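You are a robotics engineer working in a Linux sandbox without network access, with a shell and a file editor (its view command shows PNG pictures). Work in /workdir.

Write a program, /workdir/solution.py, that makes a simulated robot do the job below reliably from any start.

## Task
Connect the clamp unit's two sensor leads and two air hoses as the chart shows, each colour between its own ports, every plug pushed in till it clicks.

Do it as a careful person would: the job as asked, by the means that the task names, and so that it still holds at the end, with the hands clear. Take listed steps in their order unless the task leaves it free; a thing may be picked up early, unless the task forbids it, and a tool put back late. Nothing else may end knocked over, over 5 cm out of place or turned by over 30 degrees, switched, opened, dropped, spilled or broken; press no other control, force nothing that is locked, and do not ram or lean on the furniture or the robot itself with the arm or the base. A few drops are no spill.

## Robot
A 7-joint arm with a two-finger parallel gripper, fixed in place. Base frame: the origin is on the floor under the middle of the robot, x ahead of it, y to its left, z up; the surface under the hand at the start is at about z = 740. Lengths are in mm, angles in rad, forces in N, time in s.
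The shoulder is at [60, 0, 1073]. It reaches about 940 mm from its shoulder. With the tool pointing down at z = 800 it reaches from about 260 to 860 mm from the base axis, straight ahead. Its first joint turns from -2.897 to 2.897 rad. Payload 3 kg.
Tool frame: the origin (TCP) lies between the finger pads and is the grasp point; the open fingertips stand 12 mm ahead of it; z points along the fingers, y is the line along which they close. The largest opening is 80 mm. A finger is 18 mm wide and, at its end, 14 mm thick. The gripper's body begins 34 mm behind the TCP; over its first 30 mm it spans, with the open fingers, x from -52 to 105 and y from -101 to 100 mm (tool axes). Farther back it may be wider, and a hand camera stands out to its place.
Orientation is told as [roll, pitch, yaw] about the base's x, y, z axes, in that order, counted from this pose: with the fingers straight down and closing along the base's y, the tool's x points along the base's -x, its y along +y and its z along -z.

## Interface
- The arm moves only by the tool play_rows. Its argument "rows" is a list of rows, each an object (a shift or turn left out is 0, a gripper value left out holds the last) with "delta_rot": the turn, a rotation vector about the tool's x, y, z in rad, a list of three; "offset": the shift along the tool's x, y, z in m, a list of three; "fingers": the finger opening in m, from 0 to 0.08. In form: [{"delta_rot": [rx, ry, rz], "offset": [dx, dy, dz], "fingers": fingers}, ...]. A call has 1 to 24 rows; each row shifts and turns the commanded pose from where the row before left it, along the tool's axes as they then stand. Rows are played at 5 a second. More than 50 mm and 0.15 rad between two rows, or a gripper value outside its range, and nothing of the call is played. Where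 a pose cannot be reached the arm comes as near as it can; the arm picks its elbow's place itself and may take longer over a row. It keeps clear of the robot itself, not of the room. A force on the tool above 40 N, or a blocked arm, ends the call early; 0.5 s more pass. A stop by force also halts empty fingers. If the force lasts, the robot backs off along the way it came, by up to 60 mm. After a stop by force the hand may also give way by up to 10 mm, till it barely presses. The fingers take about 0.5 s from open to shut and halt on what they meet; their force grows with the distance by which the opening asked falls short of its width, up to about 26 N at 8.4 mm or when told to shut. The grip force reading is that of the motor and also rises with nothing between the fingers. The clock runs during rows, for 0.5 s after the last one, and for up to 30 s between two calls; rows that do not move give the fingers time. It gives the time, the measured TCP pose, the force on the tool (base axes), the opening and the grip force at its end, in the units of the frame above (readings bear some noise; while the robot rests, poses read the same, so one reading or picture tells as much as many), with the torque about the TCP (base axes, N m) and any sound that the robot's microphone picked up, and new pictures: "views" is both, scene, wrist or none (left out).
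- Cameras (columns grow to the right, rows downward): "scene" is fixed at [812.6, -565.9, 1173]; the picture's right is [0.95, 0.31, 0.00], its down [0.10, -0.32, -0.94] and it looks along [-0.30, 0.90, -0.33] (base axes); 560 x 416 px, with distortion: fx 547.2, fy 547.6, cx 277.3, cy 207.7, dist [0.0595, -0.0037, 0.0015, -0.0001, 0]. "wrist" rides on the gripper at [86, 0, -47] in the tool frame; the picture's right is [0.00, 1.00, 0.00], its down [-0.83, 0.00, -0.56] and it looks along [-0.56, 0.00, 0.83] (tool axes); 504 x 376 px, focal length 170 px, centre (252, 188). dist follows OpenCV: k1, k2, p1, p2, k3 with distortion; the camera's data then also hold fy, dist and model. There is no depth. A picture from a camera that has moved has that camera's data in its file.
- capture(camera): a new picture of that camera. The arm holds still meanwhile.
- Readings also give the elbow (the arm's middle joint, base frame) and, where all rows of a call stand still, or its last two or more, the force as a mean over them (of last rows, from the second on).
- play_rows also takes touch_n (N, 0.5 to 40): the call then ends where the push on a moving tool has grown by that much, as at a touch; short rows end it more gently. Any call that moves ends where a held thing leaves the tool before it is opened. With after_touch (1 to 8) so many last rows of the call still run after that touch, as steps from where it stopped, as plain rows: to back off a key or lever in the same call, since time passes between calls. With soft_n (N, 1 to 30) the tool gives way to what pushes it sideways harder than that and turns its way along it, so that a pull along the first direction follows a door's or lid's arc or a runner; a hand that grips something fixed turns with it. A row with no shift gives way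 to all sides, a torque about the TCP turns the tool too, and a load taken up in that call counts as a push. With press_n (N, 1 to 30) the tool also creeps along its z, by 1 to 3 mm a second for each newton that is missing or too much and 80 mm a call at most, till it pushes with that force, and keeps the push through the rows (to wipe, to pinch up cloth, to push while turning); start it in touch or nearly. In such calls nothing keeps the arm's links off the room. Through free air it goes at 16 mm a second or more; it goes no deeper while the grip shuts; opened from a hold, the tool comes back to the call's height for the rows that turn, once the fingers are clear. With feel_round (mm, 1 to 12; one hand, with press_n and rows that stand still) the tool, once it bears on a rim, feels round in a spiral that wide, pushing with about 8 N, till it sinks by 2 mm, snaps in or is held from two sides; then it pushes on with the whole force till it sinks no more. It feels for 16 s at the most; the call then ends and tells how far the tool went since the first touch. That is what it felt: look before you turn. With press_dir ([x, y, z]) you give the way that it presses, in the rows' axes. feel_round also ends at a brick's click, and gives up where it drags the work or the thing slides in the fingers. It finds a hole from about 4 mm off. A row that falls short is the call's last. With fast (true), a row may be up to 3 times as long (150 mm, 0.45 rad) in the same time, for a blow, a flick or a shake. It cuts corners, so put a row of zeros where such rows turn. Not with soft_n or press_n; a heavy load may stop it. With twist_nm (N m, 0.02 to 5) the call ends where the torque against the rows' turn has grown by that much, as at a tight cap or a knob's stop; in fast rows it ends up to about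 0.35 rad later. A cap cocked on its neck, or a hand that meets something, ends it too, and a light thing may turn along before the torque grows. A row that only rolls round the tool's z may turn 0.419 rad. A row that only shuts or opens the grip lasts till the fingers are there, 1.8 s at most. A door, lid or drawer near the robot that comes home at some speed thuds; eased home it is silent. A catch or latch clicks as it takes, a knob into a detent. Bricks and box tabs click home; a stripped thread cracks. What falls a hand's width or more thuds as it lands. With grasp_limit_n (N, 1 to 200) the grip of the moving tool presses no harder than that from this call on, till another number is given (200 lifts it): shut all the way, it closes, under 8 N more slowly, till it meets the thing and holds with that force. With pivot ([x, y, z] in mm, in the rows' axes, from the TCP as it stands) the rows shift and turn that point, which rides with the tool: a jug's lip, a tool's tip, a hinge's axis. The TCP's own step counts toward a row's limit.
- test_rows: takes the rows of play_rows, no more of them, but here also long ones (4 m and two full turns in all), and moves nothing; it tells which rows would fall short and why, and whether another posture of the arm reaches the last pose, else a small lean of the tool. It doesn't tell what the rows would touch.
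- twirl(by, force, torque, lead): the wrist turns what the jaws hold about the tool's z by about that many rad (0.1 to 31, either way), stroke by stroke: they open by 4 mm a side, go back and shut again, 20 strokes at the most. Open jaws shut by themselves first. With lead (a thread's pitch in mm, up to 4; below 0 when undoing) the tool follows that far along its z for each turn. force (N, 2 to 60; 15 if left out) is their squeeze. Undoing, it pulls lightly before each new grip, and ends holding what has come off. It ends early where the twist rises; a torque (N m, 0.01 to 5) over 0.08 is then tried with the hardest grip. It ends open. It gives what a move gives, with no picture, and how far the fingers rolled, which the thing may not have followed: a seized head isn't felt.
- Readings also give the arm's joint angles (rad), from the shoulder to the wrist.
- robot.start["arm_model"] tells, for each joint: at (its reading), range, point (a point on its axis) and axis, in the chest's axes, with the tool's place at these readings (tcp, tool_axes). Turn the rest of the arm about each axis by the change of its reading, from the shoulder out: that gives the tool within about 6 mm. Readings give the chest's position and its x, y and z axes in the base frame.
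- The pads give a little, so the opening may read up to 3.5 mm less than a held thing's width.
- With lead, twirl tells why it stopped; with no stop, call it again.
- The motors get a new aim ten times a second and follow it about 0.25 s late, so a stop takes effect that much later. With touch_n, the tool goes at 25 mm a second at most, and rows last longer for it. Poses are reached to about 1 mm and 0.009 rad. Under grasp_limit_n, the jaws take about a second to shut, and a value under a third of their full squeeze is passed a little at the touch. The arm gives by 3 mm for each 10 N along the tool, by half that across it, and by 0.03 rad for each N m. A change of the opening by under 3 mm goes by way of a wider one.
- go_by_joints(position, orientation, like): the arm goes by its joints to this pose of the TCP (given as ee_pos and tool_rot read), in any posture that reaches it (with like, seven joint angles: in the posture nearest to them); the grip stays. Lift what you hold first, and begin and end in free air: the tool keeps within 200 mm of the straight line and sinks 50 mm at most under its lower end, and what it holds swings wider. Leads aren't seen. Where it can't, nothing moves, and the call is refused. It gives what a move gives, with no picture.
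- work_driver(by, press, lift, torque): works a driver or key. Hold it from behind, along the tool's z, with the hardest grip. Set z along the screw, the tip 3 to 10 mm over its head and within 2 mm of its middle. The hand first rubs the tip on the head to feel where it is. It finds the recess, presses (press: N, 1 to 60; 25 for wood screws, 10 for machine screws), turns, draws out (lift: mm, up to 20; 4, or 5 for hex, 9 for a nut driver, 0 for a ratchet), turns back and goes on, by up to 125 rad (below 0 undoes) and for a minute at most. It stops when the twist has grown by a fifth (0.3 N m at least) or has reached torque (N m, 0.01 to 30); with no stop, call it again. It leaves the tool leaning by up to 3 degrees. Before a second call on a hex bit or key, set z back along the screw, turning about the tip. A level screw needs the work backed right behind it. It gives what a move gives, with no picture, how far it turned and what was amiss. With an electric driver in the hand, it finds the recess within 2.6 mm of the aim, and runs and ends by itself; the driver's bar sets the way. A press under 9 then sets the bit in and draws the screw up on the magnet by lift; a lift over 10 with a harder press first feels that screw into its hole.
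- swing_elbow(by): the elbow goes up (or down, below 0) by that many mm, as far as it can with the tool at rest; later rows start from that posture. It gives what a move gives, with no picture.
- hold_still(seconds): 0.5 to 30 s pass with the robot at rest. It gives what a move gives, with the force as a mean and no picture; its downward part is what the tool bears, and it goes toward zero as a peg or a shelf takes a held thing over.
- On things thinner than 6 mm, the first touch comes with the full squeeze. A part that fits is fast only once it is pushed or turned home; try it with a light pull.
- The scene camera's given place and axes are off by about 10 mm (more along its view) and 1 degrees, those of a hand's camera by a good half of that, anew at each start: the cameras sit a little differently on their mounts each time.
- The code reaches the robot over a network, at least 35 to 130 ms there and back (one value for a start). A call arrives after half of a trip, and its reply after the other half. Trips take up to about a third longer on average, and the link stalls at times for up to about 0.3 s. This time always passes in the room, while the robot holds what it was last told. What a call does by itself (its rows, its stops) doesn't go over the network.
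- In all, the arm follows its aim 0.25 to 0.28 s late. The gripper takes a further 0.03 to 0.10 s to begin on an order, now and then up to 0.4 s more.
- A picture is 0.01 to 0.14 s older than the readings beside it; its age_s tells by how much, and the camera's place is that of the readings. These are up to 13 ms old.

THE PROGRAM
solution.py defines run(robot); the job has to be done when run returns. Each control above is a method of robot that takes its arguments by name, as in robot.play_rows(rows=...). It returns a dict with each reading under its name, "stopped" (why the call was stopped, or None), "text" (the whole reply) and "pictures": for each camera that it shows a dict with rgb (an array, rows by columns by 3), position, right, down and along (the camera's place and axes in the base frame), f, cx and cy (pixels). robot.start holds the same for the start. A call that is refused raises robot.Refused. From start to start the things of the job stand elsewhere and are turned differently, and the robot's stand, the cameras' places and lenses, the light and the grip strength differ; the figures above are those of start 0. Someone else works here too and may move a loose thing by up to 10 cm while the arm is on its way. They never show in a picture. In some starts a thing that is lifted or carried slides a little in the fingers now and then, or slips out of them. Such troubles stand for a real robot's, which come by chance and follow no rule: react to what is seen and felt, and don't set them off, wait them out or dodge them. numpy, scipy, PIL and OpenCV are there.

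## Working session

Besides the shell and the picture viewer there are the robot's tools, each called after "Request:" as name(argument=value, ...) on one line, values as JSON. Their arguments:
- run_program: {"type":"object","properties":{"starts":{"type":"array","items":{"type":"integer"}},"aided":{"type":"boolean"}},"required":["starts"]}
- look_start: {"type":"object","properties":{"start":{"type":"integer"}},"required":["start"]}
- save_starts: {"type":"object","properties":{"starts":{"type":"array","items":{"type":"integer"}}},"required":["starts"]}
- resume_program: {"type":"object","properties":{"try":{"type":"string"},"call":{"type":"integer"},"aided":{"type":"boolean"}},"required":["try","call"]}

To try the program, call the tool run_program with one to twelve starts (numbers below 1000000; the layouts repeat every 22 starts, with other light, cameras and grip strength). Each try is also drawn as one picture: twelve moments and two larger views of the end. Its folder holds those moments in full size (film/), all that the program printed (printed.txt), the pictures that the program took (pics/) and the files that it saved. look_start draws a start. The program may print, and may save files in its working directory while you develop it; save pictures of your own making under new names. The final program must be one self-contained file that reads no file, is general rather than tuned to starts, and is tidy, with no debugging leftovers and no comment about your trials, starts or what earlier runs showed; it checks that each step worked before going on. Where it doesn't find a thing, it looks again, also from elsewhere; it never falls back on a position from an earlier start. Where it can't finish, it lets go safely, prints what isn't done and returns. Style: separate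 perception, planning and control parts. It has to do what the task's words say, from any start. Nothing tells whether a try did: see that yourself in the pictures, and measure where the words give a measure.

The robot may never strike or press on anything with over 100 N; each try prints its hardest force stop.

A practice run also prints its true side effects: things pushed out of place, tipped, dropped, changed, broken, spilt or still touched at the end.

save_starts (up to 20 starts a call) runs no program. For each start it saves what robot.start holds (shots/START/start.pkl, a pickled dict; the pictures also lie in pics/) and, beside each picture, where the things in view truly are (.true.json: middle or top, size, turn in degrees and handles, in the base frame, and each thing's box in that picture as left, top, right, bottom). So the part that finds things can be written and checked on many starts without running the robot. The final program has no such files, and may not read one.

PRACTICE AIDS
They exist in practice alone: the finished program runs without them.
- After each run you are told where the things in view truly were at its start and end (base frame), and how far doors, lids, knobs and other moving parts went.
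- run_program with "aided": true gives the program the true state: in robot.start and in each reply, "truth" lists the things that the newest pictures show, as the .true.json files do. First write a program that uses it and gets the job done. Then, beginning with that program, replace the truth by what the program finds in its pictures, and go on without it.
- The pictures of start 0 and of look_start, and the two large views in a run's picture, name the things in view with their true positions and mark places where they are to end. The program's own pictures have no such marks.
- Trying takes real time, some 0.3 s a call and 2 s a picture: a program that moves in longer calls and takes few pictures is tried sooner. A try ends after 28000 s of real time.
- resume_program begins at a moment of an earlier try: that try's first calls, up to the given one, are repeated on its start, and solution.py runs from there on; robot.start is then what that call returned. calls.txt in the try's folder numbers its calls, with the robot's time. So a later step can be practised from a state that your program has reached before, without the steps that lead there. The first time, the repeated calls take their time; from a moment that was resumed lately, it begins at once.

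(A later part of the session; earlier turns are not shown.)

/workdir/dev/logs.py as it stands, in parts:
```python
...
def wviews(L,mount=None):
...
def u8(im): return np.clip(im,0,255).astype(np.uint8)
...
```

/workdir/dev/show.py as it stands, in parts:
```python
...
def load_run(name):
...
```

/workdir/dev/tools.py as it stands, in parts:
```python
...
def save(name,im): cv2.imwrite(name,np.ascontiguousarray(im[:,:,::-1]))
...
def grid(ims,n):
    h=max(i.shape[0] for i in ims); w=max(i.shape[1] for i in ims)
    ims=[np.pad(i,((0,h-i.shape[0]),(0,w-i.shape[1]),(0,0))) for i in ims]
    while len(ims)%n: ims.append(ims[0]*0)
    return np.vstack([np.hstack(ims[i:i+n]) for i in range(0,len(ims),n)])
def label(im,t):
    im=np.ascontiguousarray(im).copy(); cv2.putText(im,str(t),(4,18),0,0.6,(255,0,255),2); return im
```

```bash
cd /workdir; cat src/70_arm.py src/80_survey.py src/90_job.py
```

```text
# ======================================================================================
# Control
# ======================================================================================

class Arm:
    """Moves the tool between poses in the base frame and keeps the newest readings.

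    Each move starts from the measured pose, so a short move also takes out what the arm is off by.
    """
    ROW_LIMIT = 24

    def __init__(self, robot):
        self.robot = robot
        self.reply = robot.start
        self.given_mount = self.pose.inverse().carry(View.of(robot.start["pictures"]["wrist"]).camera)
        self.mount = self.given_mount
        self.sounds = []                # all that was heard so far

    @property
    def pose(self):
        roll, pitch, yaw = self.reply["tool_rot"]
        return tool_pose(self.reply["ee_pos"], yaw, pitch, roll)

    @property
    def opening(self):
        return float(self.reply["grip_width"])

    def heard(self, since, *words):
        return any(word in sound for sound in self.sounds[since:] for word in words)

    def wrist_view(self):
        return View.of(self.reply["pictures"]["wrist"], self.pose, self.opening).mounted(self.mount)

    @staticmethod
    def rows_between(start, goal, step):
        spin = Rotation.from_matrix(start.axes.T @ goal.axes).as_rotvec()
        shift = goal.origin - start.origin
        count = int(np.ceil(max(np.linalg.norm(shift) / step, np.linalg.norm(spin) / 0.14, 1)))
        rows = []
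        for i in range(count):
            axes = start.axes @ Rotation.from_rotvec(spin * i / count).as_matrix()
            rows.append({"offset": (shift @ axes / count / 1000).tolist(), "delta_rot": (spin / count).tolist()})
        return rows

    def play(self, rows, views="none", **options):
        """Plays the rows; tells whether they ran to their end."""
        for first in range(0, len(rows), self.ROW_LIMIT):
            last = first + self.ROW_LIMIT >= len(rows)
            self.reply = self.robot.play_rows(rows=rows[first:first + self.ROW_LIMIT],
                                              views=views if last else "none", **options)
            self.sounds.append(str(self.reply.get("heard")))
            if self.reply["stopped"]:
                return False
        return True

    def try_move(self, *poses, step=40.0, fingers=None, rest=0, **options):
        rows = []
        for start, goal in zip((self.pose,) + poses, poses):
            rows += self.rows_between(start, goal, step)
        rows += [{} for _ in range(rest)]
        if fingers is not None:
            rows[0]["fingers"] = fingers / 1000
        return self.play(rows, **options)

    def move(self, *poses, **options):
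        if not self.try_move(*poses, **options):
            raise Trouble("the arm " + str(self.reply["stopped"]).split(";")[0])

    def look(self, *poses, **options):
        self.move(*poses, rest=2, views="wrist", **options)
        return self.wrist_view()

    def set_fingers(self, opening):
        self.play([{"fingers": opening / 1000}, {}, {}, {}])
        return self.opening


# Poses of the tool in the unit's axes: a place, then yaw, pitch and roll in degrees.
FRONT_POSE = ((172, -90, 100), 0, -20, 0)
CALIBRATION_POSES = (((70, -75, 45), -40, -10, 0), ((100, -70, 70), 0, -10, 25), ((110, -75, 30), 0, -10, 0),
                     ((172, -30, 95), 0, 15, 0), ((240, -75, 30), 0, -10, 0), ((245, -70, 70), 0, -10, -25),
                     ((275, -75, 45), 40, -10, 0))
CHART_POSES = (((172, -20, 170), 0, -45, 0), ((100, -50, 190), 0, -40, 0), ((250, -50, 190), 0, -40, 0),
               ((172, 0, 220), 0, -35, 0))
LOOKOUTS = ((-130, -90, 170), (480, -90, 170), (172, -110, 170))
MORE_LOOKOUTS = ((-40, -170, 140), (380, -170, 140), (-220, -30, 200), (560, -70, 200), (172, -200, 140))
MIDDLE_PLACE = (172, -90, 170)
TRAVEL_HEIGHT, CARRY_HEIGHT = 45.0, 32.0        # of the TCP over the ports
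NARROW = 20.0                                   # the fingers' opening between plugs in their ports


def before_unit(unit, place, yaw, pitch, roll):
    return tool_pose(unit.to_world(place), facing(unit) + np.radians(yaw), *np.radians([pitch, roll]))


def survey_unit(arm, scene, first_view):
    """Finds the clamp unit and, on its ports, calibrates the hand's camera."""
    score, unit = find_unit([scene, first_view])
    middle = unit.to_world([UNIT_MIDDLE, 0, 0]) if score > 0.15 else arm.pose.origin
    for turn in (0.0, 0.3, -0.3, 0.7, -0.7, 1.1, -1.1):
        bearing = yaw_of(middle - SHOULDER) + turn
        high = tool_pose(SHOULDER + 440 * heading(bearing), bearing, -0.1)
        view = arm.look(at_height(arm.pose, high.origin[2]), high)
        fits = (find_unit(views) for views in ([scene, view], [view]))
        unit = next((pose for score, pose in fits if score > 0.35), None)
        if unit is None:
            continue
        front = before_unit(unit, *FRONT_POSE)
        arm.move(at_height(front, high.origin[2] - 40))
        close = [arm.look(front, touch_n=6)]
        score, unit = lock_on_ports(close[0], unit)
        if score > 0.4:
            close += [arm.look(before_unit(unit, *pose)) for pose in CALIBRATION_POSES]
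            mount, unit, misfit, count = calibrate(close, unit, arm.given_mount)
            note("calibration", lock=score, misfit=misfit, count=count, unit=unit.origin)  # DEV
            if misfit < 0.6 and count >= 5:
                arm.mount = mount
                return unit
    raise Trouble("the clamp unit was not found")


def survey_chart(arm, unit):
    """Finds the chart and reads it."""
    for pose in CHART_POSES:
        view = arm.look(before_unit(unit, *pose))
        score, chart = find_chart([view], unit)
        wiring = read_chart(view, chart)
        note("chart", score=score, read=bool(wiring))  # DEV
        if score > 0.25 and wiring:
            arm.move(before_unit(unit, MIDDLE_PLACE, 0, 0, 0), fingers=OPENING)
            return chart, wiring
    raise Trouble("the chart could not be read")


def survey(arm):
    """The site, as it is found in one of three attempts."""
    views = View.of(arm.reply["pictures"]["scene"]), arm.wrist_view()
    for _ in range(3):
        try:
            unit = survey_unit(arm, *views)
            return Site(unit, *survey_chart(arm, unit))
        except Trouble as trouble:
            print("Setback:", trouble)
    raise Trouble("the equipment could not be made out")


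class Hand:
    """Looks at the bench and handles plugs and cables, checking each thing that it does."""

    def __init__(self, arm, site):
        self.arm, self.site = arm, site
        self.held = None                # the pose of a held plug in the tool's axes
        self.taken_at = None            # the tool's pose when it took that plug

    def way_to(self, goal, towing=False):
        height = self.site.unit.origin[2] + (TRAVEL_HEIGHT if self.held is None else CARRY_HEIGHT)
        route = self.site.towing_route if towing else self.site.route
        return route(self.arm.pose, goal, height, self.held)

    def sight(self, *poses, **options):
        return BenchSight(self.arm.look(*poses, **options), self.site.unit, self.site.solids())

    def leads_in(self, sight):
        return sight.leads({colour: len(self.site.free_ports(colour)) for colour in self.site.wiring})

    def find_leads(self, colours, thorough):
        """For each colour, all leads as they show in the best sight of that colour's lead."""
        site, sights = self.site, []
        ports = [PORTS[port] for colour in colours for port in site.wiring[colour]]
        side = min(ports) if np.mean(ports) < UNIT_MIDDLE else max(ports)
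        places = sorted(LOOKOUTS, key=lambda place: abs(place[0] - side)) + list(MORE_LOOKOUTS)
        lookouts = [pose for pose in map(site.before, places) if reachable(pose) and site.clearance([pose]) > MARGIN]

        def look_from(pose):
            sights.append(self.leads_in(self.sight(*self.way_to(pose))))
            return {colour: max(sights, key=lambda leads: leads[colour].merit) for colour in colours}

        best = {}
        for count, lookout in enumerate(lookouts):
            best = look_from(lookout)
            far = [plug for colour in colours if sights[-1][colour].distance > 345 and best[colour] is sights[-1]
                   for plug in best[colour][colour].plugs]
            nearer = site.lookout_over(far) if far else None
            if nearer is not None:
                best = look_from(nearer)
            found = [len(best[colour][colour].plugs) / len(site.free_ports(colour)) for colour in colours]
            if count >= thorough and (max(found) == 1 or (max(found) > 0 and count >= 2)):
                break
        return best

    def hover(self, tool):
        """Goes to a little over a grip and looks at it."""
        self.arm.move(*self.way_to(tool.moved(UP * HOVER)))
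        return self.sight(tool.moved(UP * HOVER), touch_n=6)

    def descend(self, goal):
        """Lowers the tool to the goal, or to just over what it meets; tells how far short it is."""
        arm = self.arm
        arm.move(at_height(goal, arm.pose.origin[2] - 4), touch_n=6)
        for height in (7.0, 0.0):
            if not arm.try_move(goal.moved(UP * height), step=4, rest=1, touch_n=4):
                arm.move(arm.pose.moved(UP * 1.0))
                break
        return arm.pose.origin[2] - goal.origin[2]

    def rise(self):
        self.arm.move(self.arm.pose.moved(UP * HOVER), step=15)

    def drag(self, step):
        """Pinches a cable, draws it to the step's goal and lets go."""
        arm = self.arm
        tool = self.hover(step.tool).cable_under(step.colour, step.tool)
        if tool is None:
            raise Trouble("the cable is not where it was")
        note("cable", shift=step.tool.to_local(tool.origin)[1], turn=wrap(tool_yaw(tool) - tool_yaw(step.tool)))  # DEV
        turn = wrap(tool_yaw(tool) - tool_yaw(step.tool))
        poses = [tool_pose(tool.origin, tool_yaw(tool) - np.clip(turn, -skew, skew), tool_pitch(tool))
                 for skew in (0.0, 0.15, 0.3)]
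        tool = next((pose for pose in poses if reachable(pose, -4) and self.site.clearance([pose]) > MARGIN - 2), None)
        if tool is None:
            raise Trouble("the cable cannot be pinched where it lies")
        short = self.descend(tool)
        width = arm.set_fingers(0)
        note("pinch", short=short, width=width, pitch=tool_pitch(tool), at=place_of(self.site, tool), to=place_of(self.site, step.goal))  # DEV
        if not 0.4 < width < 9.5:
            raise Trouble("the cable was missed")
        way = [pose.moved(UP * DRAG_LIFT) for pose in [tool] + glide(tool, step.goal, 15)]
        arm.move(*way, touch_n=6)
        arm.try_move(step.goal.moved(UP * 4), step=5, touch_n=3)
        arm.set_fingers(OPENING)
        self.rise()

    def take(self, step):
        """Finds the step's plug again from close by and grips it."""
        plug, tool = step.plug, step.tool
        for _ in range(3):
            above = tool
            leads = self.leads_in(self.hover(above))
            near = [seen for seen in leads[step.colour].plugs if np.linalg.norm(seen.origin - plug.origin) < 25]
            if not near:
                raise Trouble("the plug is not where it was")
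            plug = min(near, key=lambda seen: np.linalg.norm(seen.origin - plug.origin))
            cost, tool = best_grip(self.site, plug, Clutter.of(leads.values(), plug))
            note("close", off=step.plug.to_local(plug.origin), turn=wrap(yaw_of(plug.axes[:, 0]) - yaw_of(step.plug.axes[:, 0])), cost=cost, pitch=tool and tool_pitch(tool))  # DEV
            if tool is None:
                raise Trouble("the plug cannot be taken where it lies")
            if np.linalg.norm(tool.origin - above.origin) < 9 and tool.axes[:, 0] @ above.axes[:, 0] > 0.9:
                break
        self.come_down_on(tool)
        self.grip(plug)

    def come_down_on(self, tool):
        if self.descend(tool) > 5.5:
            raise Trouble("the fingers came down on something")

    def grip(self, plug):
        width = self.arm.set_fingers(0)
        note("grip", width=width)  # DEV
        if not 11.5 < width < 15.5:
            raise Trouble("the plug is not alone between the fingers")
        self.taken_at = tool = self.arm.pose
        self.held = tool.inverse().carry(lying(plug.origin, tool_yaw(tool)))
        self.held.origin[1] = 0.0

    def check_hold(self, colour, port):
        """Looks at the held plug before its port and takes account of how far it has slid or tipped."""
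        sight = self.sight(self.tool_for(port, NOSE_LENGTH[is_air_port(port)] + 18), touch_n=7)
        tool = self.arm.pose
        plug, quality = held_plug(sight, colour, tool.carry(self.held))
        note("hold", quality=quality, moved=tool.carry(self.held).to_local(plug.origin), tip=np.degrees(np.arcsin(plug.axes[2, 0])), width=self.arm.opening)  # DEV
        keep("hold", (colour, self.held))  # DEV
        if self.arm.opening < 11 or quality < 0.6:
            raise Trouble("the plug is not seen in the fingers")
        self.held = tool.inverse().carry(plug)
        x, _, z = self.held.origin
        self.held.origin[1] = 0.0
        seat = self.tool_for(port, 0)
        if not (-13 < x < 4 and 1.5 < z < 14.5 and reachable(seat, -4) and self.site.clearance([seat]) > -3):
            raise Trouble("the plug sits badly in the fingers")

    def tool_for(self, port, out):
        """The tool's pose that has the held plug so far out of its seat in a port."""
        return self.site.seated(port, out).carry(self.held.inverse())

    def insert(self, colour, port):
        """Carries the held plug to its port, pushes it in till it clicks and lets go."""
        arm, nose = self.arm, NOSE_LENGTH[is_air_port(port)]
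        arm.move(*self.way_to(self.tool_for(port, nose + 18), towing=not self.site.anchors(colour)), touch_n=7)
        for higher in (0.0, 0.0, -3.5, 3.5):
            self.check_hold(colour, port)
            arm.try_move(self.tool_for(port, nose + 4).moved(UP * higher), step=5, rest=1, touch_n=6)
            if self.push_home(self.tool_for(port, -8).moved(UP * higher)):
                return self.release(colour, port)
            self.back_out()
        raise Trouble("the plug did not click into " + port)

    def back_out(self):
        self.arm.try_move(self.arm.pose.moved(-24 * self.site.unit.axes[:, 1]), step=3, touch_n=20)

    def push_home(self, goal, clicked=False):
        """Pushes, feeling round if need be; tells whether the plug clicked in and bears a light pull."""
        arm, inward, since = self.arm, self.site.unit.axes[:, 1], len(self.arm.sounds)
        arm.try_move(goal, step=2, touch_n=15)
        note("push", clicked=arm.heard(since, "snap"), miss=self.site.unit.axes.T @ (arm.pose.origin - goal.origin) + [0, 8, 0])  # DEV
        if not (clicked or arm.heard(since, "snap", "click")) and arm.opening > 11:
            arm.play([{}] * 4, press_n=17, feel_round=6, press_dir=(inward @ arm.pose.axes).tolist())
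            note("feel", clicked=arm.heard(since, "snap"), miss=self.site.unit.axes.T @ (arm.pose.origin - goal.origin) + [0, 8, 0])  # DEV
        if not (clicked or arm.heard(since, "snap", "click")):
            return False
        home = arm.pose
        arm.try_move(home.moved(-10 * inward), step=0.5, touch_n=4)
        note("pull", stopped=bool(arm.reply["stopped"]), moved=(home.origin - arm.pose.origin) @ inward)  # DEV
        return (home.origin - arm.pose.origin) @ inward < 2.5 and not arm.heard(since, "pop")

    def release(self, colour, port):
        self.site.connected[port], self.held = colour, None
        self.arm.set_fingers(NARROW)
        self.rise()
        self.arm.set_fingers(OPENING)

    def push_again(self, port):
        """Feels for the plug in a port and pushes it home; an empty port counts as free again."""
        seat = self.site.seated(port)
        tool = tool_pose(seat.to_world([-GRIP_BEHIND - 1, 0, 6]), facing(self.site.unit))
        self.arm.move(*self.way_to(tool), fingers=NARROW)
        self.come_down_on(tool)
        colour = self.site.connected.pop(port)
        self.grip(seat)
        self.taken_at = None
        if not self.push_home(self.tool_for(port, -8), clicked=True):
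            self.back_out()
            raise Trouble("the plug does not hold in " + port)
        self.release(colour, port)

    def let_go(self):
        """Lays a held plug down, where it came from if it can, and takes the hand up."""
        arm, site = self.arm, self.site
        if self.held is not None and arm.opening > 11:
            x, y, _ = site.unit.to_local(arm.pose.origin)
            ahead = site.over_bench(site.unit.to_world([x, min(y, -110), 0]), facing(site.unit), tool_pitch(arm.pose), 2)
            for spot in filter(None, (self.taken_at, ahead)):
                try:
                    arm.move(*self.way_to(spot), touch_n=7)
                    break
                except Trouble:
                    continue
            arm.try_move(at_height(arm.pose, spot.origin[2] + 0.5), step=4, touch_n=3)
        self.held = None
        arm.set_fingers(max(NARROW, min(arm.opening + 4, 28)))
        arm.try_move(arm.pose.moved(UP * HOVER), step=15)
        arm.set_fingers(OPENING)


class Job:
    """Takes one step after another, looking anew before each, till all ports hold their plugs."""
    MOST_STEPS, MOST_SETBACKS = 80, 15

    def __init__(self, arm, site):
        self.arm, self.site, self.hand = arm, site, Hand(arm, site)
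        self.setbacks = dict.fromkeys(site.wiring, 0)       # steps with a lead since its last plug went in
        self.failed_grasps = dict.fromkeys(site.wiring, 0)  # since it was last drawn elsewhere
        self.pinches = []                                   # places where a cable was pinched
        self.doubtful, self.felt = set(), set()             # ports to make sure of by touch, and those done
        self.sounds_heeded = 0

    def plan(self, colours):
        """Looks at these leads and chooses the next step with one of them."""
        sights = self.hand.find_leads(colours, thorough=min(self.setbacks[colour] for colour in colours) // 3)
        steps = [plan_step(self.site, leads, colour, self.failed_grasps[colour], self.pinches)
                 for colour, leads in sights.items()]
        for (colour, leads), step in zip(sights.items(), steps): note("ends", colour=colour, at=" ".join(place_of(self.site, plug) for plug in leads[colour].plugs), covered=leads[colour].covered, step=type(step).__name__, cost=step and step.cost)  # DEV
        steps = [step for step in steps if step is not None]
        if not steps:
            raise Trouble("no way was found to a plug of the %s lead" % " or ".join(colours))
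        return choose_step(self.site, {colour: leads[colour] for colour, leads in sights.items()}, steps)

    def advance(self, colours):
        """Connects one plug of these leads, or draws it to a better place."""
        try:
            step = self.plan(colours)
        except Trouble:
            for colour in colours:
                self.setbacks[colour] += 3
            raise
        self.setbacks[step.colour] += 1
        if isinstance(step, Drag):
            self.pinches.append(step.tool.origin)
            self.failed_grasps[step.colour] = 0
            self.hand.drag(step)
        else:
            self.failed_grasps[step.colour] += 1
            self.hand.take(step)
            self.hand.insert(step.colour, step.port)
            self.failed_grasps[step.colour] = self.setbacks[step.colour] = 0
            self.pinches.clear()

    def inspect(self):
        """Looks at the connected ports and gives those whose plug does not show as home."""
        site, amiss = self.site, set()
        for air in (False, True):
            ports = [port for port in site.connected if is_air_port(port) == air]
            if not ports:
                continue
            lookout = site.before((np.mean([PORTS[port] for port in ports]), -10, 95))
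            sight = self.hand.sight(*self.hand.way_to(lookout))
            for port in ports:
                out, quality = sight.seat_fit(site.connected[port], site.seated(port))
                note("seat", port=port, out=out, quality=quality)  # DEV
                if quality < 0.5 or out > 2.5:
                    amiss.add(port)
        return amiss

    def step(self):
        """Does the next thing; tells whether there is more to do."""
        colours = next_colours(self.site, self.setbacks)
        if self.arm.heard(self.sounds_heeded, "pop"):       # a plug has left its catch
            self.sounds_heeded, self.felt = len(self.arm.sounds), set()
            self.doubtful = self.inspect() or set(self.site.connected)
        elif self.doubtful:
            port = self.doubtful.pop()
            self.hand.push_again(port)
            self.felt.add(port)
        elif colours:
            if min(self.setbacks[colour] for colour in colours) >= self.MOST_SETBACKS:
                return False
            self.advance(colours)
        else:
            self.doubtful = self.inspect() - self.felt
            return bool(self.doubtful)
        return True

    def run(self):
        for _ in range(self.MOST_STEPS):
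            try:
                if not self.step():
                    break
            except (Trouble, self.arm.robot.Refused) as trouble:
                print("Setback:", trouble)
                note("trouble", text=str(trouble))  # DEV
                self.hand.let_go()
        self.arm.move(*self.hand.way_to(self.site.before(MIDDLE_PLACE)))


def run(robot):
    arm, site = Arm(robot), None
    try:
        site = survey(arm)
        keep("site", (arm.mount, site.unit, site.chart))  # DEV
        Job(arm, site).run()
    except (Trouble, robot.Refused) as trouble:
        print("Stopped:", trouble)
    if site is None:
        print("Not done: no lead is connected.")
        return
    missing = ["%s to %s" % (colour, port) for colour in site.wiring for port in site.free_ports(colour)]
    print("Not done: " + ", ".join(missing) if missing else "All eight plugs have clicked into their ports.")
```

```bash
cd /workdir/dev; cat ed.py show.py dbg.py stress.py logwrap.py; ls; ls ../runs
```

```text
def sub(path, old, new):
    s=open(path).read()
    assert s.count(old)==1,(path,old,s.count(old))
    open(path,'w').write(s.replace(old,new))
def cut(path, start, end, new):
    s=open(path).read()
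    a=s.index(start); b=len(s) if end is None else s.index(end,a)
    open(path,'w').write(s[:a]+new+s[b:])
from logs import *
W={'yellow':['sensor 1','hub 3'],'green':['sensor 2','hub 1'],'red':['valve B','cylinder 1'],'blue':['valve A','cylinder 2']}
def load_run(name):
    L=readlog(name); K=pickle.load(open(f'/workdir/runs/{name}/kept.pkl','rb'))
    def un(v):
        if isinstance(v,tuple) and v and isinstance(v[0],str) and v[0]=='pose': return Pose(v[1],v[2])
        if isinstance(v,list): return [un(x) for x in v]
        return v
    K=[(i,w,un(v)) for i,w,v in K]
    mount,unit,chart=[v for i,w,v in K if w=='site'][0]
    return L,K,mount,Site(unit,chart,W)
def calls(name,a,b):
    L,K,mount,site=load_run(name)
    for i in range(a,b+1):
        n,kw,r,st=L[i]
        if 'ee_pos' not in r: print(i,n,r); continue
        print(i,[s for s in st if s not in('play','try_move','move','look','sight','run','call')][:2],{k:v for k,v in kw.items() if k not in('rows','views','press_dir')},len(kw.get('rows',[])),site.unit.to_local(r['ee_pos']).round(1),'F',(np.array(r['wrist_force'])@site.unit.axes).round(1),r['grip_width'],r.get('heard') or '',(r['stopped'] or '')[:60])
def pics(name,idx,n=3,k=1,crop=None,out='v/a.png'):
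    L,K,mount,site=load_run(name); ims=[]
    for v in wviews(L,mount):
        if v.call in idx:
            im=u8(v.rgb)
            if crop: im=im[crop[1]:crop[3],crop[0]:crop[2]]
            ims.append(label(up(im,k),v.call))
    save(out,grid(ims,n))
if __name__=='__main__':
    if sys.argv[1]=='c': calls(sys.argv[2],int(sys.argv[3]),int(sys.argv[4]))
    else: pics(sys.argv[2],eval(sys.argv[3]),*[eval(a) for a in sys.argv[4:]])
from show import *
def setup(name,call,conn):
    L,K,mount,site=load_run(name); site.connected=dict(conn)
    v=[v for v in wviews(L,mount) if v.call==call][0]
    S=BenchSight(v,site.unit,site.solids()); leads=S.leads({c:len(site.free_ports(c)) for c in W})
    return site,S,leads
COL={'yellow':(200,170,0),'green':(0,150,0),'red':(220,0,0),'blue':(0,0,230)}
def draw(site,leads,steps=(),win=(-300,650,-280,260),k=1.3):
    im=np.full((int((win[3]-win[2])*k),int((win[1]-win[0])*k),3),255,np.uint8)
    def px(p):
        q=site.unit.to_local(p); return np.c_[(q[...,0]-win[0])*k,(win[3]-q[...,1])*k].astype(np.int32)
    for lo,hi in UNIT_BOXES: cv2.rectangle(im,tuple(px(site.unit.to_world([lo]))[0].tolist()),tuple(px(site.unit.to_world([hi]))[0].tolist()),(90,90,90))
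    cv2.polylines(im,[px(site.chart.to_world([[-210,0,0],[210,0,0],[210,195,0],[-210,195,0]]))],True,(90,90,90))
    for c,l in leads.items():
        for p in px(l.points): cv2.circle(im,tuple(p.tolist()),1,tuple(int(255-(255-x)*.4) for x in COL[c]),-1)
        for p,cb in zip(l.plugs,l.cables):
            cv2.polylines(im,[px(p.to_world([[-15,-7,0],[15,-7,0],[25,0,0],[15,7,0],[-15,7,0]]))],True,COL[c])
            if len(cb): cv2.polylines(im,[px(cb)],False,COL[c])
    for st in steps:
        if st is None: continue
        for t in [st.tool]+([st.goal] if isinstance(st,Drag) else []):
            for s in (1,-1): cv2.polylines(im,[px(t.to_world([[-9,12*s,0],[9,12*s,0],[9,26*s,0],[-9,26*s,0]]))],True,(0,0,0))
            cv2.line(im,*[tuple(q.tolist()) for q in px(t.to_world([[0,0,0],[-20,0,0]]))],(0,0,0))
        if isinstance(st,Drag): cv2.arrowedLine(im,*[tuple(q.tolist()) for q in px(np.array([st.tool.origin,st.goal.origin]))],(200,0,200),1,tipLength=.1)
    return im


# ---- stress hooks (dev only)
_job_run = Job.run
def _scramble(job, rng, count):
    site, hand = job.site, job.hand
    for colour in list(site.wiring) * count:
        try:
            leads = hand.find_leads([colour], 0)[colour]
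            clutter = Clutter.of(leads.values())
            stretches = list(straight_stretches(leads[colour].points))
            rng.shuffle(stretches)
            pinch = next((p for p in (best_pinch(site, s, np.array([3]), clutter, []) for s in stretches) if p and p[0] < 25), None)
            if pinch is None: continue
            tool = pinch[1]
            air = is_air_port(site.wiring[colour][0])
            for _ in range(300):
                place = site.unit.to_world([rng.uniform(300, 560) if air else rng.uniform(-220, 60), rng.uniform(-130, 60), 0])
                goal = at_height(tool_pose(place, tool_yaw(tool) + rng.uniform(-1, 1), tool_pitch(tool)), tool.origin[2])
                if np.linalg.norm(goal.origin - tool.origin) > 50 and reachable(goal) and site.clearance(glide(tool, goal)) > MARGIN:
                    hand.drag(Drag(colour, tool, goal, 0)); break
        except Trouble as t:
            note("scramble trouble", text=str(t)); hand.let_go()
    note("scrambled")
def _unplug(job, port, out):
    hand, arm, site = job.hand, job.arm, job.site
    seat = site.seated(port)
    tool = tool_pose(seat.to_world([-GRIP_BEHIND - 1, 0, 6]), facing(site.unit))
    arm.move(*hand.way_to(tool), fingers=NARROW); hand.come_down_on(tool); arm.set_fingers(0)
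    arm.try_move(arm.pose.moved(-out * site.unit.axes[:, 1]), step=2)
    note("unplug", port=port, out=out, heard=arm.sounds[-1])
    arm.set_fingers(NARROW); hand.rise(); arm.set_fingers(OPENING)
def _stress_run(job):
    rng = np.random.default_rng(int(abs(job.site.unit.origin[0] * 1000)))
    if "scramble" in STRESS: _scramble(job, rng, 1)
    _job_run(job)
    if "unplug" in STRESS:
        ports = list(job.site.connected); rng.shuffle(ports)
        _unplug(job, ports[0], 22); _unplug(job, ports[1], 6)
        _job_run(job)
Job.run = _stress_run


LOG, NOTES, KEPT = [], [], []
def _short(v):
    if isinstance(v, (float, np.floating)): return "%.2f" % v
    if isinstance(v, np.ndarray): return str(np.round(v, 1).tolist()).replace(" ", "")
    return str(v)
def note(what, **kw):
    NOTES.append("%d %s %s" % (len(LOG) - 1, what, " ".join("%s=%s" % (k, _short(v)) for k, v in kw.items())))
def _plain(v):
    if isinstance(v, Pose): return ("pose", v.origin, v.axes)
    if isinstance(v, (tuple, list)): return [_plain(x) for x in v]
    return v
def keep(what, v):
    KEPT.append((len(LOG) - 1, what, _plain(v)))
def place_of(site, pose):
    x, y, z = site.unit.to_local(pose.origin)
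    sign = -1 if pose.axes[2, 2] < -0.5 else 1
    return "(%.0f,%.0f,%.0fd)" % (x, y, np.degrees(wrap(yaw_of(sign * pose.axes[:, 0]) - facing(site.unit))))
_run = run
def run(robot):
    import pickle, traceback, sys, time
    log = LOG
    del LOG[:], NOTES[:], KEPT[:]
    def pack(r):
        r = dict(r)
        if r.get("pictures"):
            r["pictures"] = {k: dict(p, rgb=cv2.imencode(".png", np.asarray(p["rgb"]))[1]) for k, p in r["pictures"].items()}
        return r
    class Proxy:
        start = robot.start
        Refused = robot.Refused
        def __getattr__(self, name):
            def call(**kw):
                f = sys._getframe(1); stack = []
                while f is not None and len(stack) < 7:
                    stack.append(f.f_code.co_name); f = f.f_back
                try:
                    r = getattr(robot, name)(**kw)
                except robot.Refused as e:
                    log.append((name, kw, {"refused": str(e)}, stack)); raise
                log.append((name, kw, pack(r), stack))
                return r
            return call
    log.append(("start", {}, pack(robot.start), []))
    t0 = time.time()
    try:
        _run(Proxy())
    finally:
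        note("end", real=time.time() - t0, cpu=time.process_time(), sim=log[-1][2].get("time"))
        pickle.dump(log, open("log.pkl", "wb"))
        pickle.dump(KEPT, open("kept.pkl", "wb"))
        open("notes.txt", "w").write("\n".join(NOTES) + "\n")
ba0.py
cache_006_start0.pkl
cache_006_start16.pkl
cache_006_start3.pkl
cache_006_start9.pkl
coarse.py
dbg.py
ed.py
geo.py
geo2.py
layouts.py
logs.py
logwrap.py
motion.py
moved.py
runs
shots
show.py
slips.py
sol.py
stress.py
t1.py
t2.py
t3.py
t_cache.py
t_dims.py
t_hold.py
t_hold2.py
t_hold3.py
t_hold4.py
t_hold5.py
t_hold6.py
t_leads.py
tools.py
tri.py
v
002_start1
003_start0
004_start0
005_start0
006_start0
006_start16
006_start3
006_start9
007_start0
008_start0
009_start1
009_start13
009_start16
009_start19
009_start3
009_start6
009_start8
009_start9
010_start10
010_start13
010_start16
010_start18
010_start4
010_start5
010_start8
010_start9
011_start11
011_start12
011_start14
011_start15
011_start17
011_start19
011_start2
011_start3
011_start6
011_start7
012_start10
012_start16
012_start17
012_start2
012_start3
012_start7
```

```bash
cd /workdir/runs; grep -v -E "^[0-9]+ (hold|pull|close|grip|seat)" 012_start2/notes.txt | head -90 | cut -c1-170
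```

```text
10 calibration lock=0.73 misfit=0.12 count=8 unit=[393.6,433.8,791.6]
11 chart score=0.88 read=True
13 ends colour=green at=(-55,-27,-24d) (-101,-8,-17d) covered=4 step=Grasp cost=6.75
13 ends colour=yellow at=(-176,-28,11d) (-214,-30,11d) covered=0 step=Grasp cost=0.00
23 push clicked=True miss=[0.4,-0.2,0.6]
28 ends colour=yellow at=(-139,-72,58d) covered=0 step=Grasp cost=0.00
35 trouble text=the arm stopped in row 2: the held thing left the tool
39 ends colour=yellow at=(-115,-45,42d) covered=0 step=Drag cost=70.44
41 cable shift=-1.00 turn=0.08
45 pinch short=0.42 width=2.90 pitch=0.00 at=(-53,-107,50d) to=(-3,-182,39d)
50 ends colour=yellow at=(-66,-123,49d) covered=1 step=Drag cost=86.83
52 cable shift=-1.50 turn=0.08
56 pinch short=0.52 width=3.00 pitch=0.00 at=(-8,-168,62d) to=(-9,-209,37d)
62 ends colour=yellow at=(-63,-163,67d) covered=1 step=Drag cost=219.19
64 cable shift=-2.00 turn=0.24
68 pinch short=0.22 width=2.60 pitch=0.00 at=(110,-210,115d) to=(251,-208,101d)
69 trouble text=the arm stopped in row 1: the force on the tool passed its limit at 40 N (the readings are from after the stop)
74 ends colour=yellow at=(-59,-164,67d) covered=1 step=Drag cost=220.42
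76 cable shift=-7.00 turn=0.48
81 pinch short=1.42 width=2.60 pitch=0.00 at=(130,-196,152d) to=(87,-220,124d)
82 trouble text=the arm stopped in row 4: the force on the tool changed by as much as was asked
87 ends colour=green at=(-60,-138,40d) (-15,-88,33d) covered=3 step=Grasp cost=6.75
97 push clicked=True miss=[0.2,-0.9,0.3]
103 ends colour=green at=(-62,-134,53d) covered=0 step=Drag cost=108.63
105 cable shift=1.00 turn=0.16
110 pinch short=1.42 width=2.90 pitch=0.00 at=(50,-203,58d) to=(88,-217,52d)
115 ends colour=green at=(-24,-148,59d) covered=2 step=Drag cost=84.35
117 cable shift=-3.50 turn=0.16
122 pinch short=1.52 width=3.00 pitch=0.00 at=(39,-185,62d) to=(281,-131,97d)
127 ends colour=green at=(190,-148,105d) covered=0 step=Drag cost=97.56
129 cable shift=-1.00 turn=0.20
133 pinch short=1.02 width=2.90 pitch=0.00 at=(256,-130,106d) to=(321,-136,83d)
139 ends colour=green at=(257,-127,127d) covered=0 step=Grasp cost=193.65
144 trouble text=the fingers came down on something
149 ends colour=green at=(257,-128,128d) covered=0 step=Grasp cost=218.65
154 trouble text=the fingers came down on something
158 ends colour=red at=(618,-58,4d) (569,-63,6d) covered=0 step=Grasp cost=0.00
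158 ends colour=blue at=(347,-70,-30d) (389,-105,-31d) covered=0 step=Grasp cost=18.95
168 push clicked=True miss=[0.3,-1.4,0.4]
173 ends colour=blue at=(388,-104,-55d) covered=0 step=Grasp cost=6.75
183 push clicked=True miss=[0.4,1.4,-0.0]
189 ends colour=red at=(618,-58,4d) (569,-63,7d) covered=0 step=Grasp cost=0.00
199 push clicked=True miss=[0.3,0.3,-0.8]
205 ends colour=red at=(487,-134,-77d) covered=0 step=Grasp cost=0.00
215 push clicked=True miss=[0.1,0.6,-0.5]
221 ends colour=green at=(256,-128,124d) covered=2 step=NoneType cost=None
221 ends colour=yellow at=(269,-146,131d) covered=5 step=NoneType cost=None
221 trouble text=no way was found to a plug of the green or yellow lead
227 ends colour=green at=(256,-128,123d) covered=1 step=NoneType cost=None
227 ends colour=yellow at=(269,-146,130d) covered=6 step=NoneType cost=None
227 trouble text=no way was found to a plug of the green or yellow lead
236 ends colour=green at=(256,-128,124d) covered=2 step=NoneType cost=None
236 ends colour=yellow at=(269,-145,130d) covered=2 step=NoneType cost=None
236 trouble text=no way was found to a plug of the green or yellow lead
245 ends colour=green at=(256,-128,124d) covered=1 step=NoneType cost=None
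245 ends colour=yellow at=(267,-144,126d) covered=7 step=NoneType cost=None
245 trouble text=no way was found to a plug of the green or yellow lead
249 end real=755.00 cpu=101.83 sim=713.50
```

```bash
cd /workdir/runs; grep -v -E "^[0-9]+ (hold|pull|close|grip|seat)" 012_start17/notes.txt | head -150 | cut -c1-170
```

```text
10 calibration lock=0.79 misfit=0.11 count=8 unit=[393.9,433.6,792.0]
11 chart score=1.00 read=True
14 ends colour=green at=(-97,78,-38d) (-138,106,-37d) covered=8 step=Grasp cost=27.90
14 ends colour=yellow at=(-253,81,28d) (-209,106,27d) covered=0 step=Grasp cost=0.00
24 push clicked=True miss=[0.3,-0.8,0.2]
29 ends colour=yellow at=(-120,-48,55d) covered=1 step=Grasp cost=0.00
39 push clicked=True miss=[0.1,-0.9,0.1]
45 ends colour=green at=(-66,-14,37d) (-10,-20,54d) covered=10 step=Drag cost=104.52
47 cable shift=4.00 turn=-0.16
51 pinch short=-0.12 width=3.20 pitch=0.00 at=(73,-144,-33d) to=(386,-167,19d)
52 trouble text=the arm stopped in row 6: the force on the tool changed by as much as was asked
57 ends colour=green at=(-32,-16,49d) (43,-25,36d) covered=3 step=Drag cost=139.31
59 cable shift=0.50 turn=0.28
64 pinch short=4.49 width=0.00 pitch=-0.12 at=(97,-94,20d) to=(7,-226,-38d)
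64 trouble text=the cable was missed
69 ends colour=green at=(-32,-16,48d) (38,-21,33d) covered=6 step=Drag cost=141.56
71 cable shift=0.00 turn=0.20
76 pinch short=3.59 width=0.00 pitch=-0.24 at=(91,-92,23d) to=(0,-224,-37d)
76 trouble text=the cable was missed
83 ends colour=green at=(-32,-15,48d) covered=4 step=Drag cost=118.27
85 cable shift=1.00 turn=0.08
90 pinch short=4.48 width=0.00 pitch=0.00 at=(45,-114,11d) to=(-45,-246,-42d)
90 trouble text=the cable was missed
97 ends colour=green at=(33,-23,42d) covered=4 step=Drag cost=87.48
99 cable shift=1.00 turn=-0.00
103 pinch short=0.78 width=3.30 pitch=0.00 at=(101,-118,22d) to=(66,-233,-10d)
104 trouble text=the arm stopped in row 4: the force on the tool changed by as much as was asked
109 ends colour=red at=(550,76,37d) (590,106,35d) covered=0 step=Grasp cost=7.20
109 ends colour=blue at=(450,-79,-14d) (401,-67,-12d) covered=0 step=Grasp cost=0.00
119 push clicked=True miss=[0.0,-0.1,0.5]
124 ends colour=blue at=(440,-79,-60d) covered=0 step=Drag cost=40.82
126 cable shift=-1.00 turn=-0.00
130 pinch short=-0.12 width=2.40 pitch=0.00 at=(383,-115,-55d) to=(433,-155,-1d)
135 ends colour=blue at=(451,-129,-63d) covered=0 step=Grasp cost=0.00
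145 push clicked=True miss=[-0.1,-0.3,0.2]
152 ends colour=red at=(549,76,37d) (589,106,35d) covered=0 step=Grasp cost=7.20
162 push clicked=True miss=[0.2,-0.2,0.2]
168 ends colour=red at=(469,-72,-56d) covered=0 step=Grasp cost=0.00
178 push clicked=True miss=[0.0,-0.1,0.1]
185 ends colour=green at=(45,-31,26d) (-20,-20,36d) covered=5 step=Drag cost=58.72
187 cable shift=1.00 turn=0.20
191 pinch short=-0.31 width=2.30 pitch=-0.12 at=(80,-101,19d) to=(54,-186,-12d)
192 trouble text=the arm stopped in row 7: the force on the tool changed by as much as was asked
199 ends colour=green at=(76,-115,59d) (90,-99,2d) covered=4 step=Drag cost=109.97
201 cable shift=1.00 turn=0.24
206 pinch short=4.48 width=3.50 pitch=0.00 at=(108,-141,42d) to=(58,-181,-44d)
217 trouble text=the plug is not alone between the fingers
222 ends colour=yellow at=(133,-149,-78d) covered=0 step=Grasp cost=35.03
228 trouble text=the plug is not alone between the fingers
233 ends colour=yellow at=(126,-149,-98d) covered=0 step=Grasp cost=63.73
239 trouble text=the plug is not alone between the fingers
244 ends colour=yellow at=(121,-148,-83d) covered=1 step=Drag cost=120.41
246 cable shift=3.00 turn=0.08
250 pinch short=-0.32 width=2.60 pitch=0.00 at=(101,-214,98d) to=(189,-190,170d)
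258 ends colour=yellow at=(138,-147,-3d) covered=1 step=Grasp cost=6.75
263 trouble text=the fingers came down on something
269 ends colour=yellow at=(139,-147,-7d) covered=1 step=Grasp cost=31.75
274 trouble text=the fingers came down on something
280 ends colour=yellow at=(139,-148,-7d) covered=1 step=Drag cost=87.31
282 cable shift=-5.50 turn=0.44
286 pinch short=0.78 width=2.70 pitch=0.00 at=(196,-187,179d) to=(6,-144,4d)
294 ends colour=yellow at=(54,-69,-51d) covered=1 step=Drag cost=79.45
296 cable shift=-1.50 turn=0.08
300 pinch short=-0.02 width=2.60 pitch=0.00 at=(53,-178,66d) to=(90,-194,80d)
307 ends colour=yellow at=(59,-84,-29d) covered=1 step=Drag cost=81.65
309 cable shift=-7.00 turn=0.16
313 pinch short=0.38 width=3.60 pitch=0.00 at=(41,-137,5d) to=(-37,-192,-24d)
320 ends colour=yellow at=(2,-138,-21d) covered=0 step=Grasp cost=22.16
329 trouble text=the fingers came down on something
337 ends colour=yellow at=(3,-137,-26d) covered=1 step=Drag cost=48.88
339 cable shift=0.50 turn=-0.04
343 pinch short=0.58 width=2.60 pitch=0.00 at=(27,-213,101d) to=(67,-215,127d)
351 ends colour=green at=(-5,-170,22d) (-16,-179,57d) covered=4 step=Drag cost=255.70
353 cable shift=0.00 turn=-0.40
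353 trouble text=the cable cannot be pinched where it lies
360 ends colour=green at=(-11,-177,47d) covered=3 step=Grasp cost=127.03
365 trouble text=the fingers came down on something
374 ends colour=green at=(-17,-179,58d) (97,-259,-126d) covered=3 step=Grasp cost=141.33
379 trouble text=the fingers came down on something
387 ends colour=yellow at=(17,-151,0d) covered=1 step=Grasp cost=26.73
392 trouble text=the fingers came down on something
400 ends colour=yellow at=(17,-151,1d) covered=1 step=Drag cost=147.47
402 cable shift=3.00 turn=0.12
406 pinch short=0.38 width=3.60 pitch=0.00 at=(22,-209,35d) to=(63,-199,66d)
416 ends colour=yellow at=(31,-154,35d) covered=0 step=Drag cost=141.19
418 cable shift=3.50 turn=0.08
422 pinch short=0.08 width=3.20 pitch=0.00 at=(68,-206,52d) to=(-46,-176,-66d)
432 ends colour=yellow at=(41,-150,-101d) covered=1 step=Grasp cost=0.00
442 push clicked=True miss=[-0.3,-0.4,-0.1]
452 ends colour=green at=(32,-86,-31d) (34,-121,-55d) covered=1 step=Drag cost=56.49
454 cable shift=-7.00 turn=0.20
458 pinch short=0.28 width=3.40 pitch=0.00 at=(-10,-157,-33d) to=(-26,-191,-26d)
468 ends colour=green at=(31,-121,-22d) (2,-141,-40d) covered=0 step=Drag cost=65.82
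470 cable shift=-0.50 turn=0.08
474 pinch short=0.38 width=3.40 pitch=0.00 at=(-13,-208,-25d) to=(-130,-180,-79d)
485 ends colour=green at=(-27,-174,-78d) (-39,-152,-91d) covered=0 step=Drag cost=110.72
487 cable shift=1.50 turn=0.04
492 pinch short=4.68 width=2.60 pitch=0.00 at=(-79,-180,81d) to=(-381,-108,61d)
506 ends colour=green at=(-95,-164,-81d) (-94,-150,-100d) covered=0 step=Drag cost=63.96
509 cable shift=1.00 turn=-0.00
513 pinch short=1.08 width=2.70 pitch=0.00 at=(-181,-134,76d) to=(-217,-186,108d)
525 ends colour=green at=(-97,-166,-64d) (-134,-158,-71d) covered=0 step=Grasp cost=103.45
536 push clicked=True miss=[0.2,-1.7,0.6]
542 ends colour=green at=(-44,-59,73d) covered=4 step=Drag cost=270.75
545 cable shift=-1.50 turn=-0.12
550 pinch short=4.98 width=0.00 pitch=0.00 at=(89,-165,153d) to=(6,-198,160d)
550 trouble text=the cable was missed
556 ends colour=green at=(-46,-57,73d) covered=4 step=Drag cost=283.23
558 cable shift=0.50 turn=0.80
563 pinch short=4.18 width=2.40 pitch=0.00 at=(62,-170,73d) to=(-78,-166,27d)
564 trouble text=the arm stopped in row 10: the force on the tool changed by as much as was asked
569 ends colour=green at=(-52,-23,56d) covered=2 step=Drag cost=182.27
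571 cable shift=1.50 turn=0.16
576 pinch short=3.59 width=3.20 pitch=-0.12 at=(55,-122,32d) to=(6,-196,-9d)
577 trouble text=the arm stopped in row 6: the force on the tool changed by as much as was asked
583 ends colour=green at=(-25,-22,46d) covered=4 step=Drag cost=146.48
585 cable shift=1.00 turn=0.16
589 pinch short=0.09 width=2.80 pitch=-0.12 at=(60,-123,31d) to=(38,-156,14d)
596 ends colour=green at=(-12,-21,44d) covered=2 step=Drag cost=164.72
598 cable shift=0.50 turn=0.20
602 pinch short=0.09 width=2.60 pitch=-0.12 at=(64,-123,29d) to=(33,-147,8d)
609 ends colour=green at=(-9,-33,159d) covered=0 step=Drag cost=272.42
611 cable shift=-1.00 turn=0.20
615 pinch short=0.18 width=3.30 pitch=0.00 at=(36,-176,60d) to=(-12,-194,49d)
616 trouble text=the arm stopped in row 4: the force on the tool changed by as much as was asked
624 ends colour=green at=(-8,-33,157d) covered=0 step=Drag cost=272.84
627 cable shift=0.50 turn=-0.56
632 pinch short=4.08 width=2.70 pitch=0.00 at=(26,-171,174d) to=(-21,-189,-154d)
633 trouble text=the arm stopped in row 4: the force on the tool changed by as much as was asked
641 ends colour=green at=(-3,-27,33d) covered=5 step=Drag cost=127.32
643 cable shift=3.00 turn=0.04
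648 pinch short=3.29 width=2.60 pitch=-0.12 at=(39,-108,17d) to=(-83,-207,-47d)
649 trouble text=the arm stopped in row 7: the force on the tool changed by as much as was asked
656 ends colour=green at=(14,-28,19d) covered=2 step=Drag cost=66.24
658 cable shift=-1.00 turn=-0.04
662 pinch short=-0.12 width=2.50 pitch=0.00 at=(37,-127,11d) to=(36,-217,6d)
663 trouble text=the arm stopped in row 6: the force on the tool changed by as much as was asked
672 ends colour=green at=(46,-43,25d) covered=6 step=Drag cost=50.88
674 cable shift=0.00 turn=0.40
678 pinch short=-0.21 width=2.60 pitch=-0.12 at=(63,-93,-5d) to=(63,-183,-25d)
689 trouble text=the plug is not alone between the fingers
693 ends colour=yellow at=(27,-64,3d) covered=0 step=Drag cost=55.44
695 cable shift=3.00 turn=0.16
699 pinch short=0.08 width=2.60 pitch=0.00 at=(29,-152,17d) to=(31,-217,7d)
704 ends colour=yellow at=(27,-157,37d) covered=0 step=Grasp cost=0.00
714 push clicked=True miss=[0.0,-0.2,-0.0]
724 ends colour=green at=(98,-105,-23d) covered=4 step=Grasp cost=35.03
734 push clicked=True miss=[0.0,-0.1,0.1]
746 push clicked=False miss=[-0.3,4.0,0.0]
753 end real=1973.00 cpu=289.49 sim=2216.90
```

```bash
cd /workdir/dev; cat > t4.py <<'E'
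from dbg import *
ims=[]
for name in ['012_start17','012_start2','012_start3','012_start10','011_start15','012_start16']:
    L,K,mount,site=load_run(name)
    vs=[v for v in wviews(L,mount) if v.call in (13,)]
    ims.append(label(u8(vs[0].rgb),name))
save('v/a.png',grid(ims,3))
E
python3 t4.py; cat logs.py | head -40; ls v | head; pwd
```

```text
import sys,os,glob,pickle,cv2,numpy as np
sys.path.insert(0,'/workdir/dev')
import sol
from sol import *
from tools import save,up,grid,label
def readlog(path):
    if not path.endswith('.pkl'): path=f'/workdir/runs/{path}/log.pkl'
    L=pickle.load(open(path,'rb'))
    for e in L:
        r=e[2]
        for k,p in (r.get('pictures') or {}).items(): p['rgb']=cv2.imdecode(p['rgb'],1)
    return L
def pose_of(r):
    roll,pitch,yaw=r['tool_rot']; return tool_pose(r['ee_pos'],yaw,pitch,roll)
def wviews(L,mount=None):
    out=[]
    for i,e in enumerate(L):
        r=e[2]
        if 'wrist' in (r.get('pictures') or {}) and 'ee_pos' in r:
            v=View.of(r['pictures']['wrist'],pose_of(r),r['grip_width'])
            if mount is not None: v=v.mounted(mount)
            v.__dict__['call']=i; v.__dict__['truth']=r.get('truth'); v.__dict__['stack']=e[3]
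            out.append(v)
    return out
def u8(im): return np.clip(im,0,255).astype(np.uint8)
def calib_log(L,verbose=False):
    V=wviews(L); gm=V[0].tool.inverse().carry(V[0].camera); V=wviews(L,gm)
    sc,unit=find_unit([View.of(L[0][2]['pictures']['scene']),V[1]])
    sl,unit=lock_on_ports(V[2],unit)
    mount,u2,mis,cnt=calibrate(V[2:10],unit,gm)
    if verbose: print(round(sc,2),round(sl,2),unit.origin.round(1),round(mis,3),cnt,u2.origin.round(2),round(facing(u2),4),mount.origin.round(2))
    return mount,u2
def place_of(site, pose):
    x, y, z = site.unit.to_local(pose.origin)
    sign = -1 if pose.axes[2, 2] < -0.5 else 1
    return "(%.0f,%.0f,%.0fd)" % (x, y, np.degrees(wrap(yaw_of(sign * pose.axes[:, 0]) - facing(site.unit))))
sol.note=lambda *a,**k:None
sol.keep=lambda *a,**k:None
a.png
b.png
scene0.png
scene12.png
scene18.png
scene6.png
wrist0.png
wrist12.png
wrist18.png
wrist6.png
/workdir/dev
```

View /workdir/v/a.png

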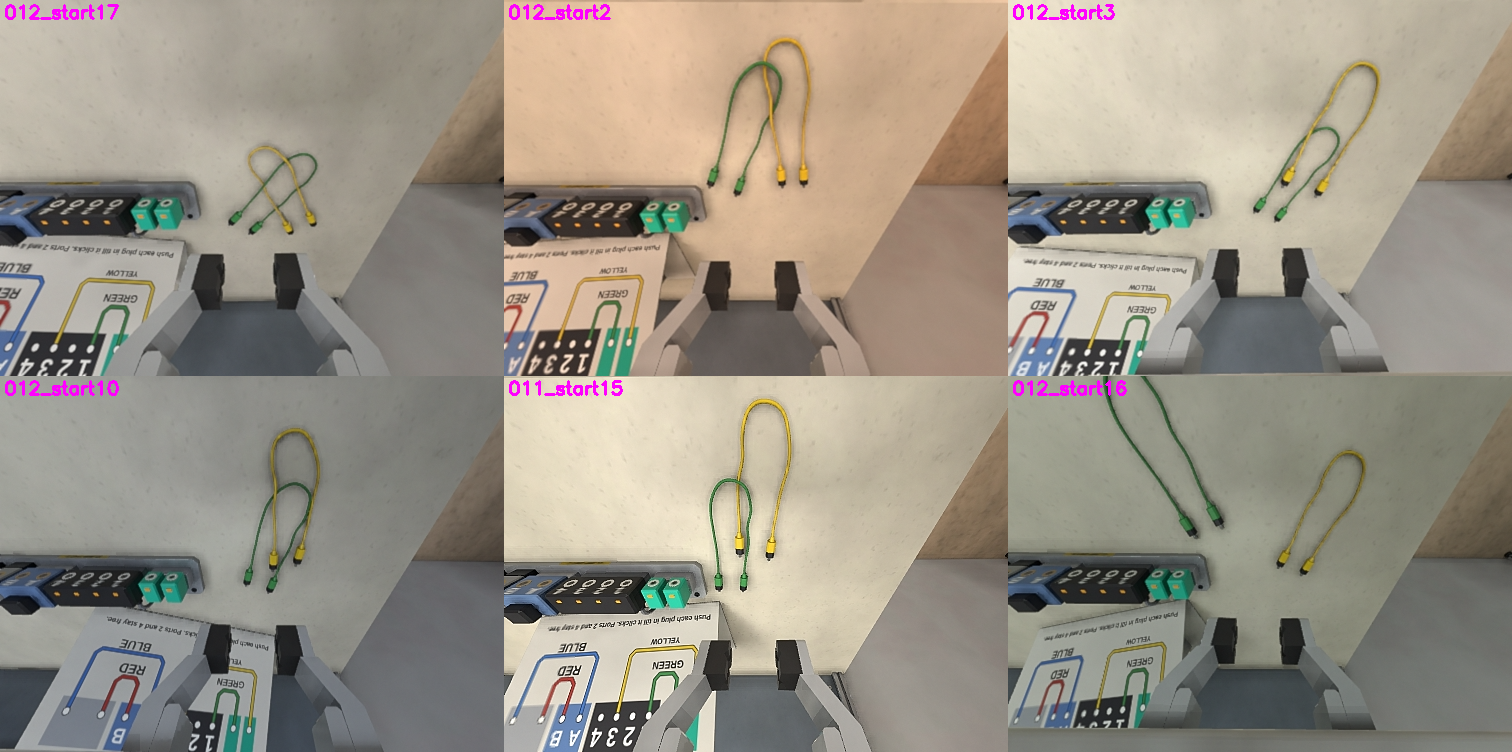

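```bash
cd /workdir/dev; cat > t4.py <<'E'
from dbg import *
ims=[]
for name,call,crop in [('012_start17',14,None),('012_start2',13,(190,25,330,205)),('012_start3',13,(230,50,390,230)),('012_start10',13,(220,45,360,225)),('011_start15',13,(180,45,320,225))]:
    L,K,mount,site=load_run(name)
    v=[v for v in wviews(L,mount) if v.call==call][0]
    im=u8(v.rgb)
    if crop is None: crop=(170,40,350,220)
    im=im[crop[1]:crop[3],crop[0]:crop[2]]
    im=cv2.resize(im,(500,600),interpolation=cv2.INTER_CUBIC)
    ims.append(label(im,name))
save('v/a.png',grid(ims,3))
E
python3 t4.py
```

```text
(no output)
```

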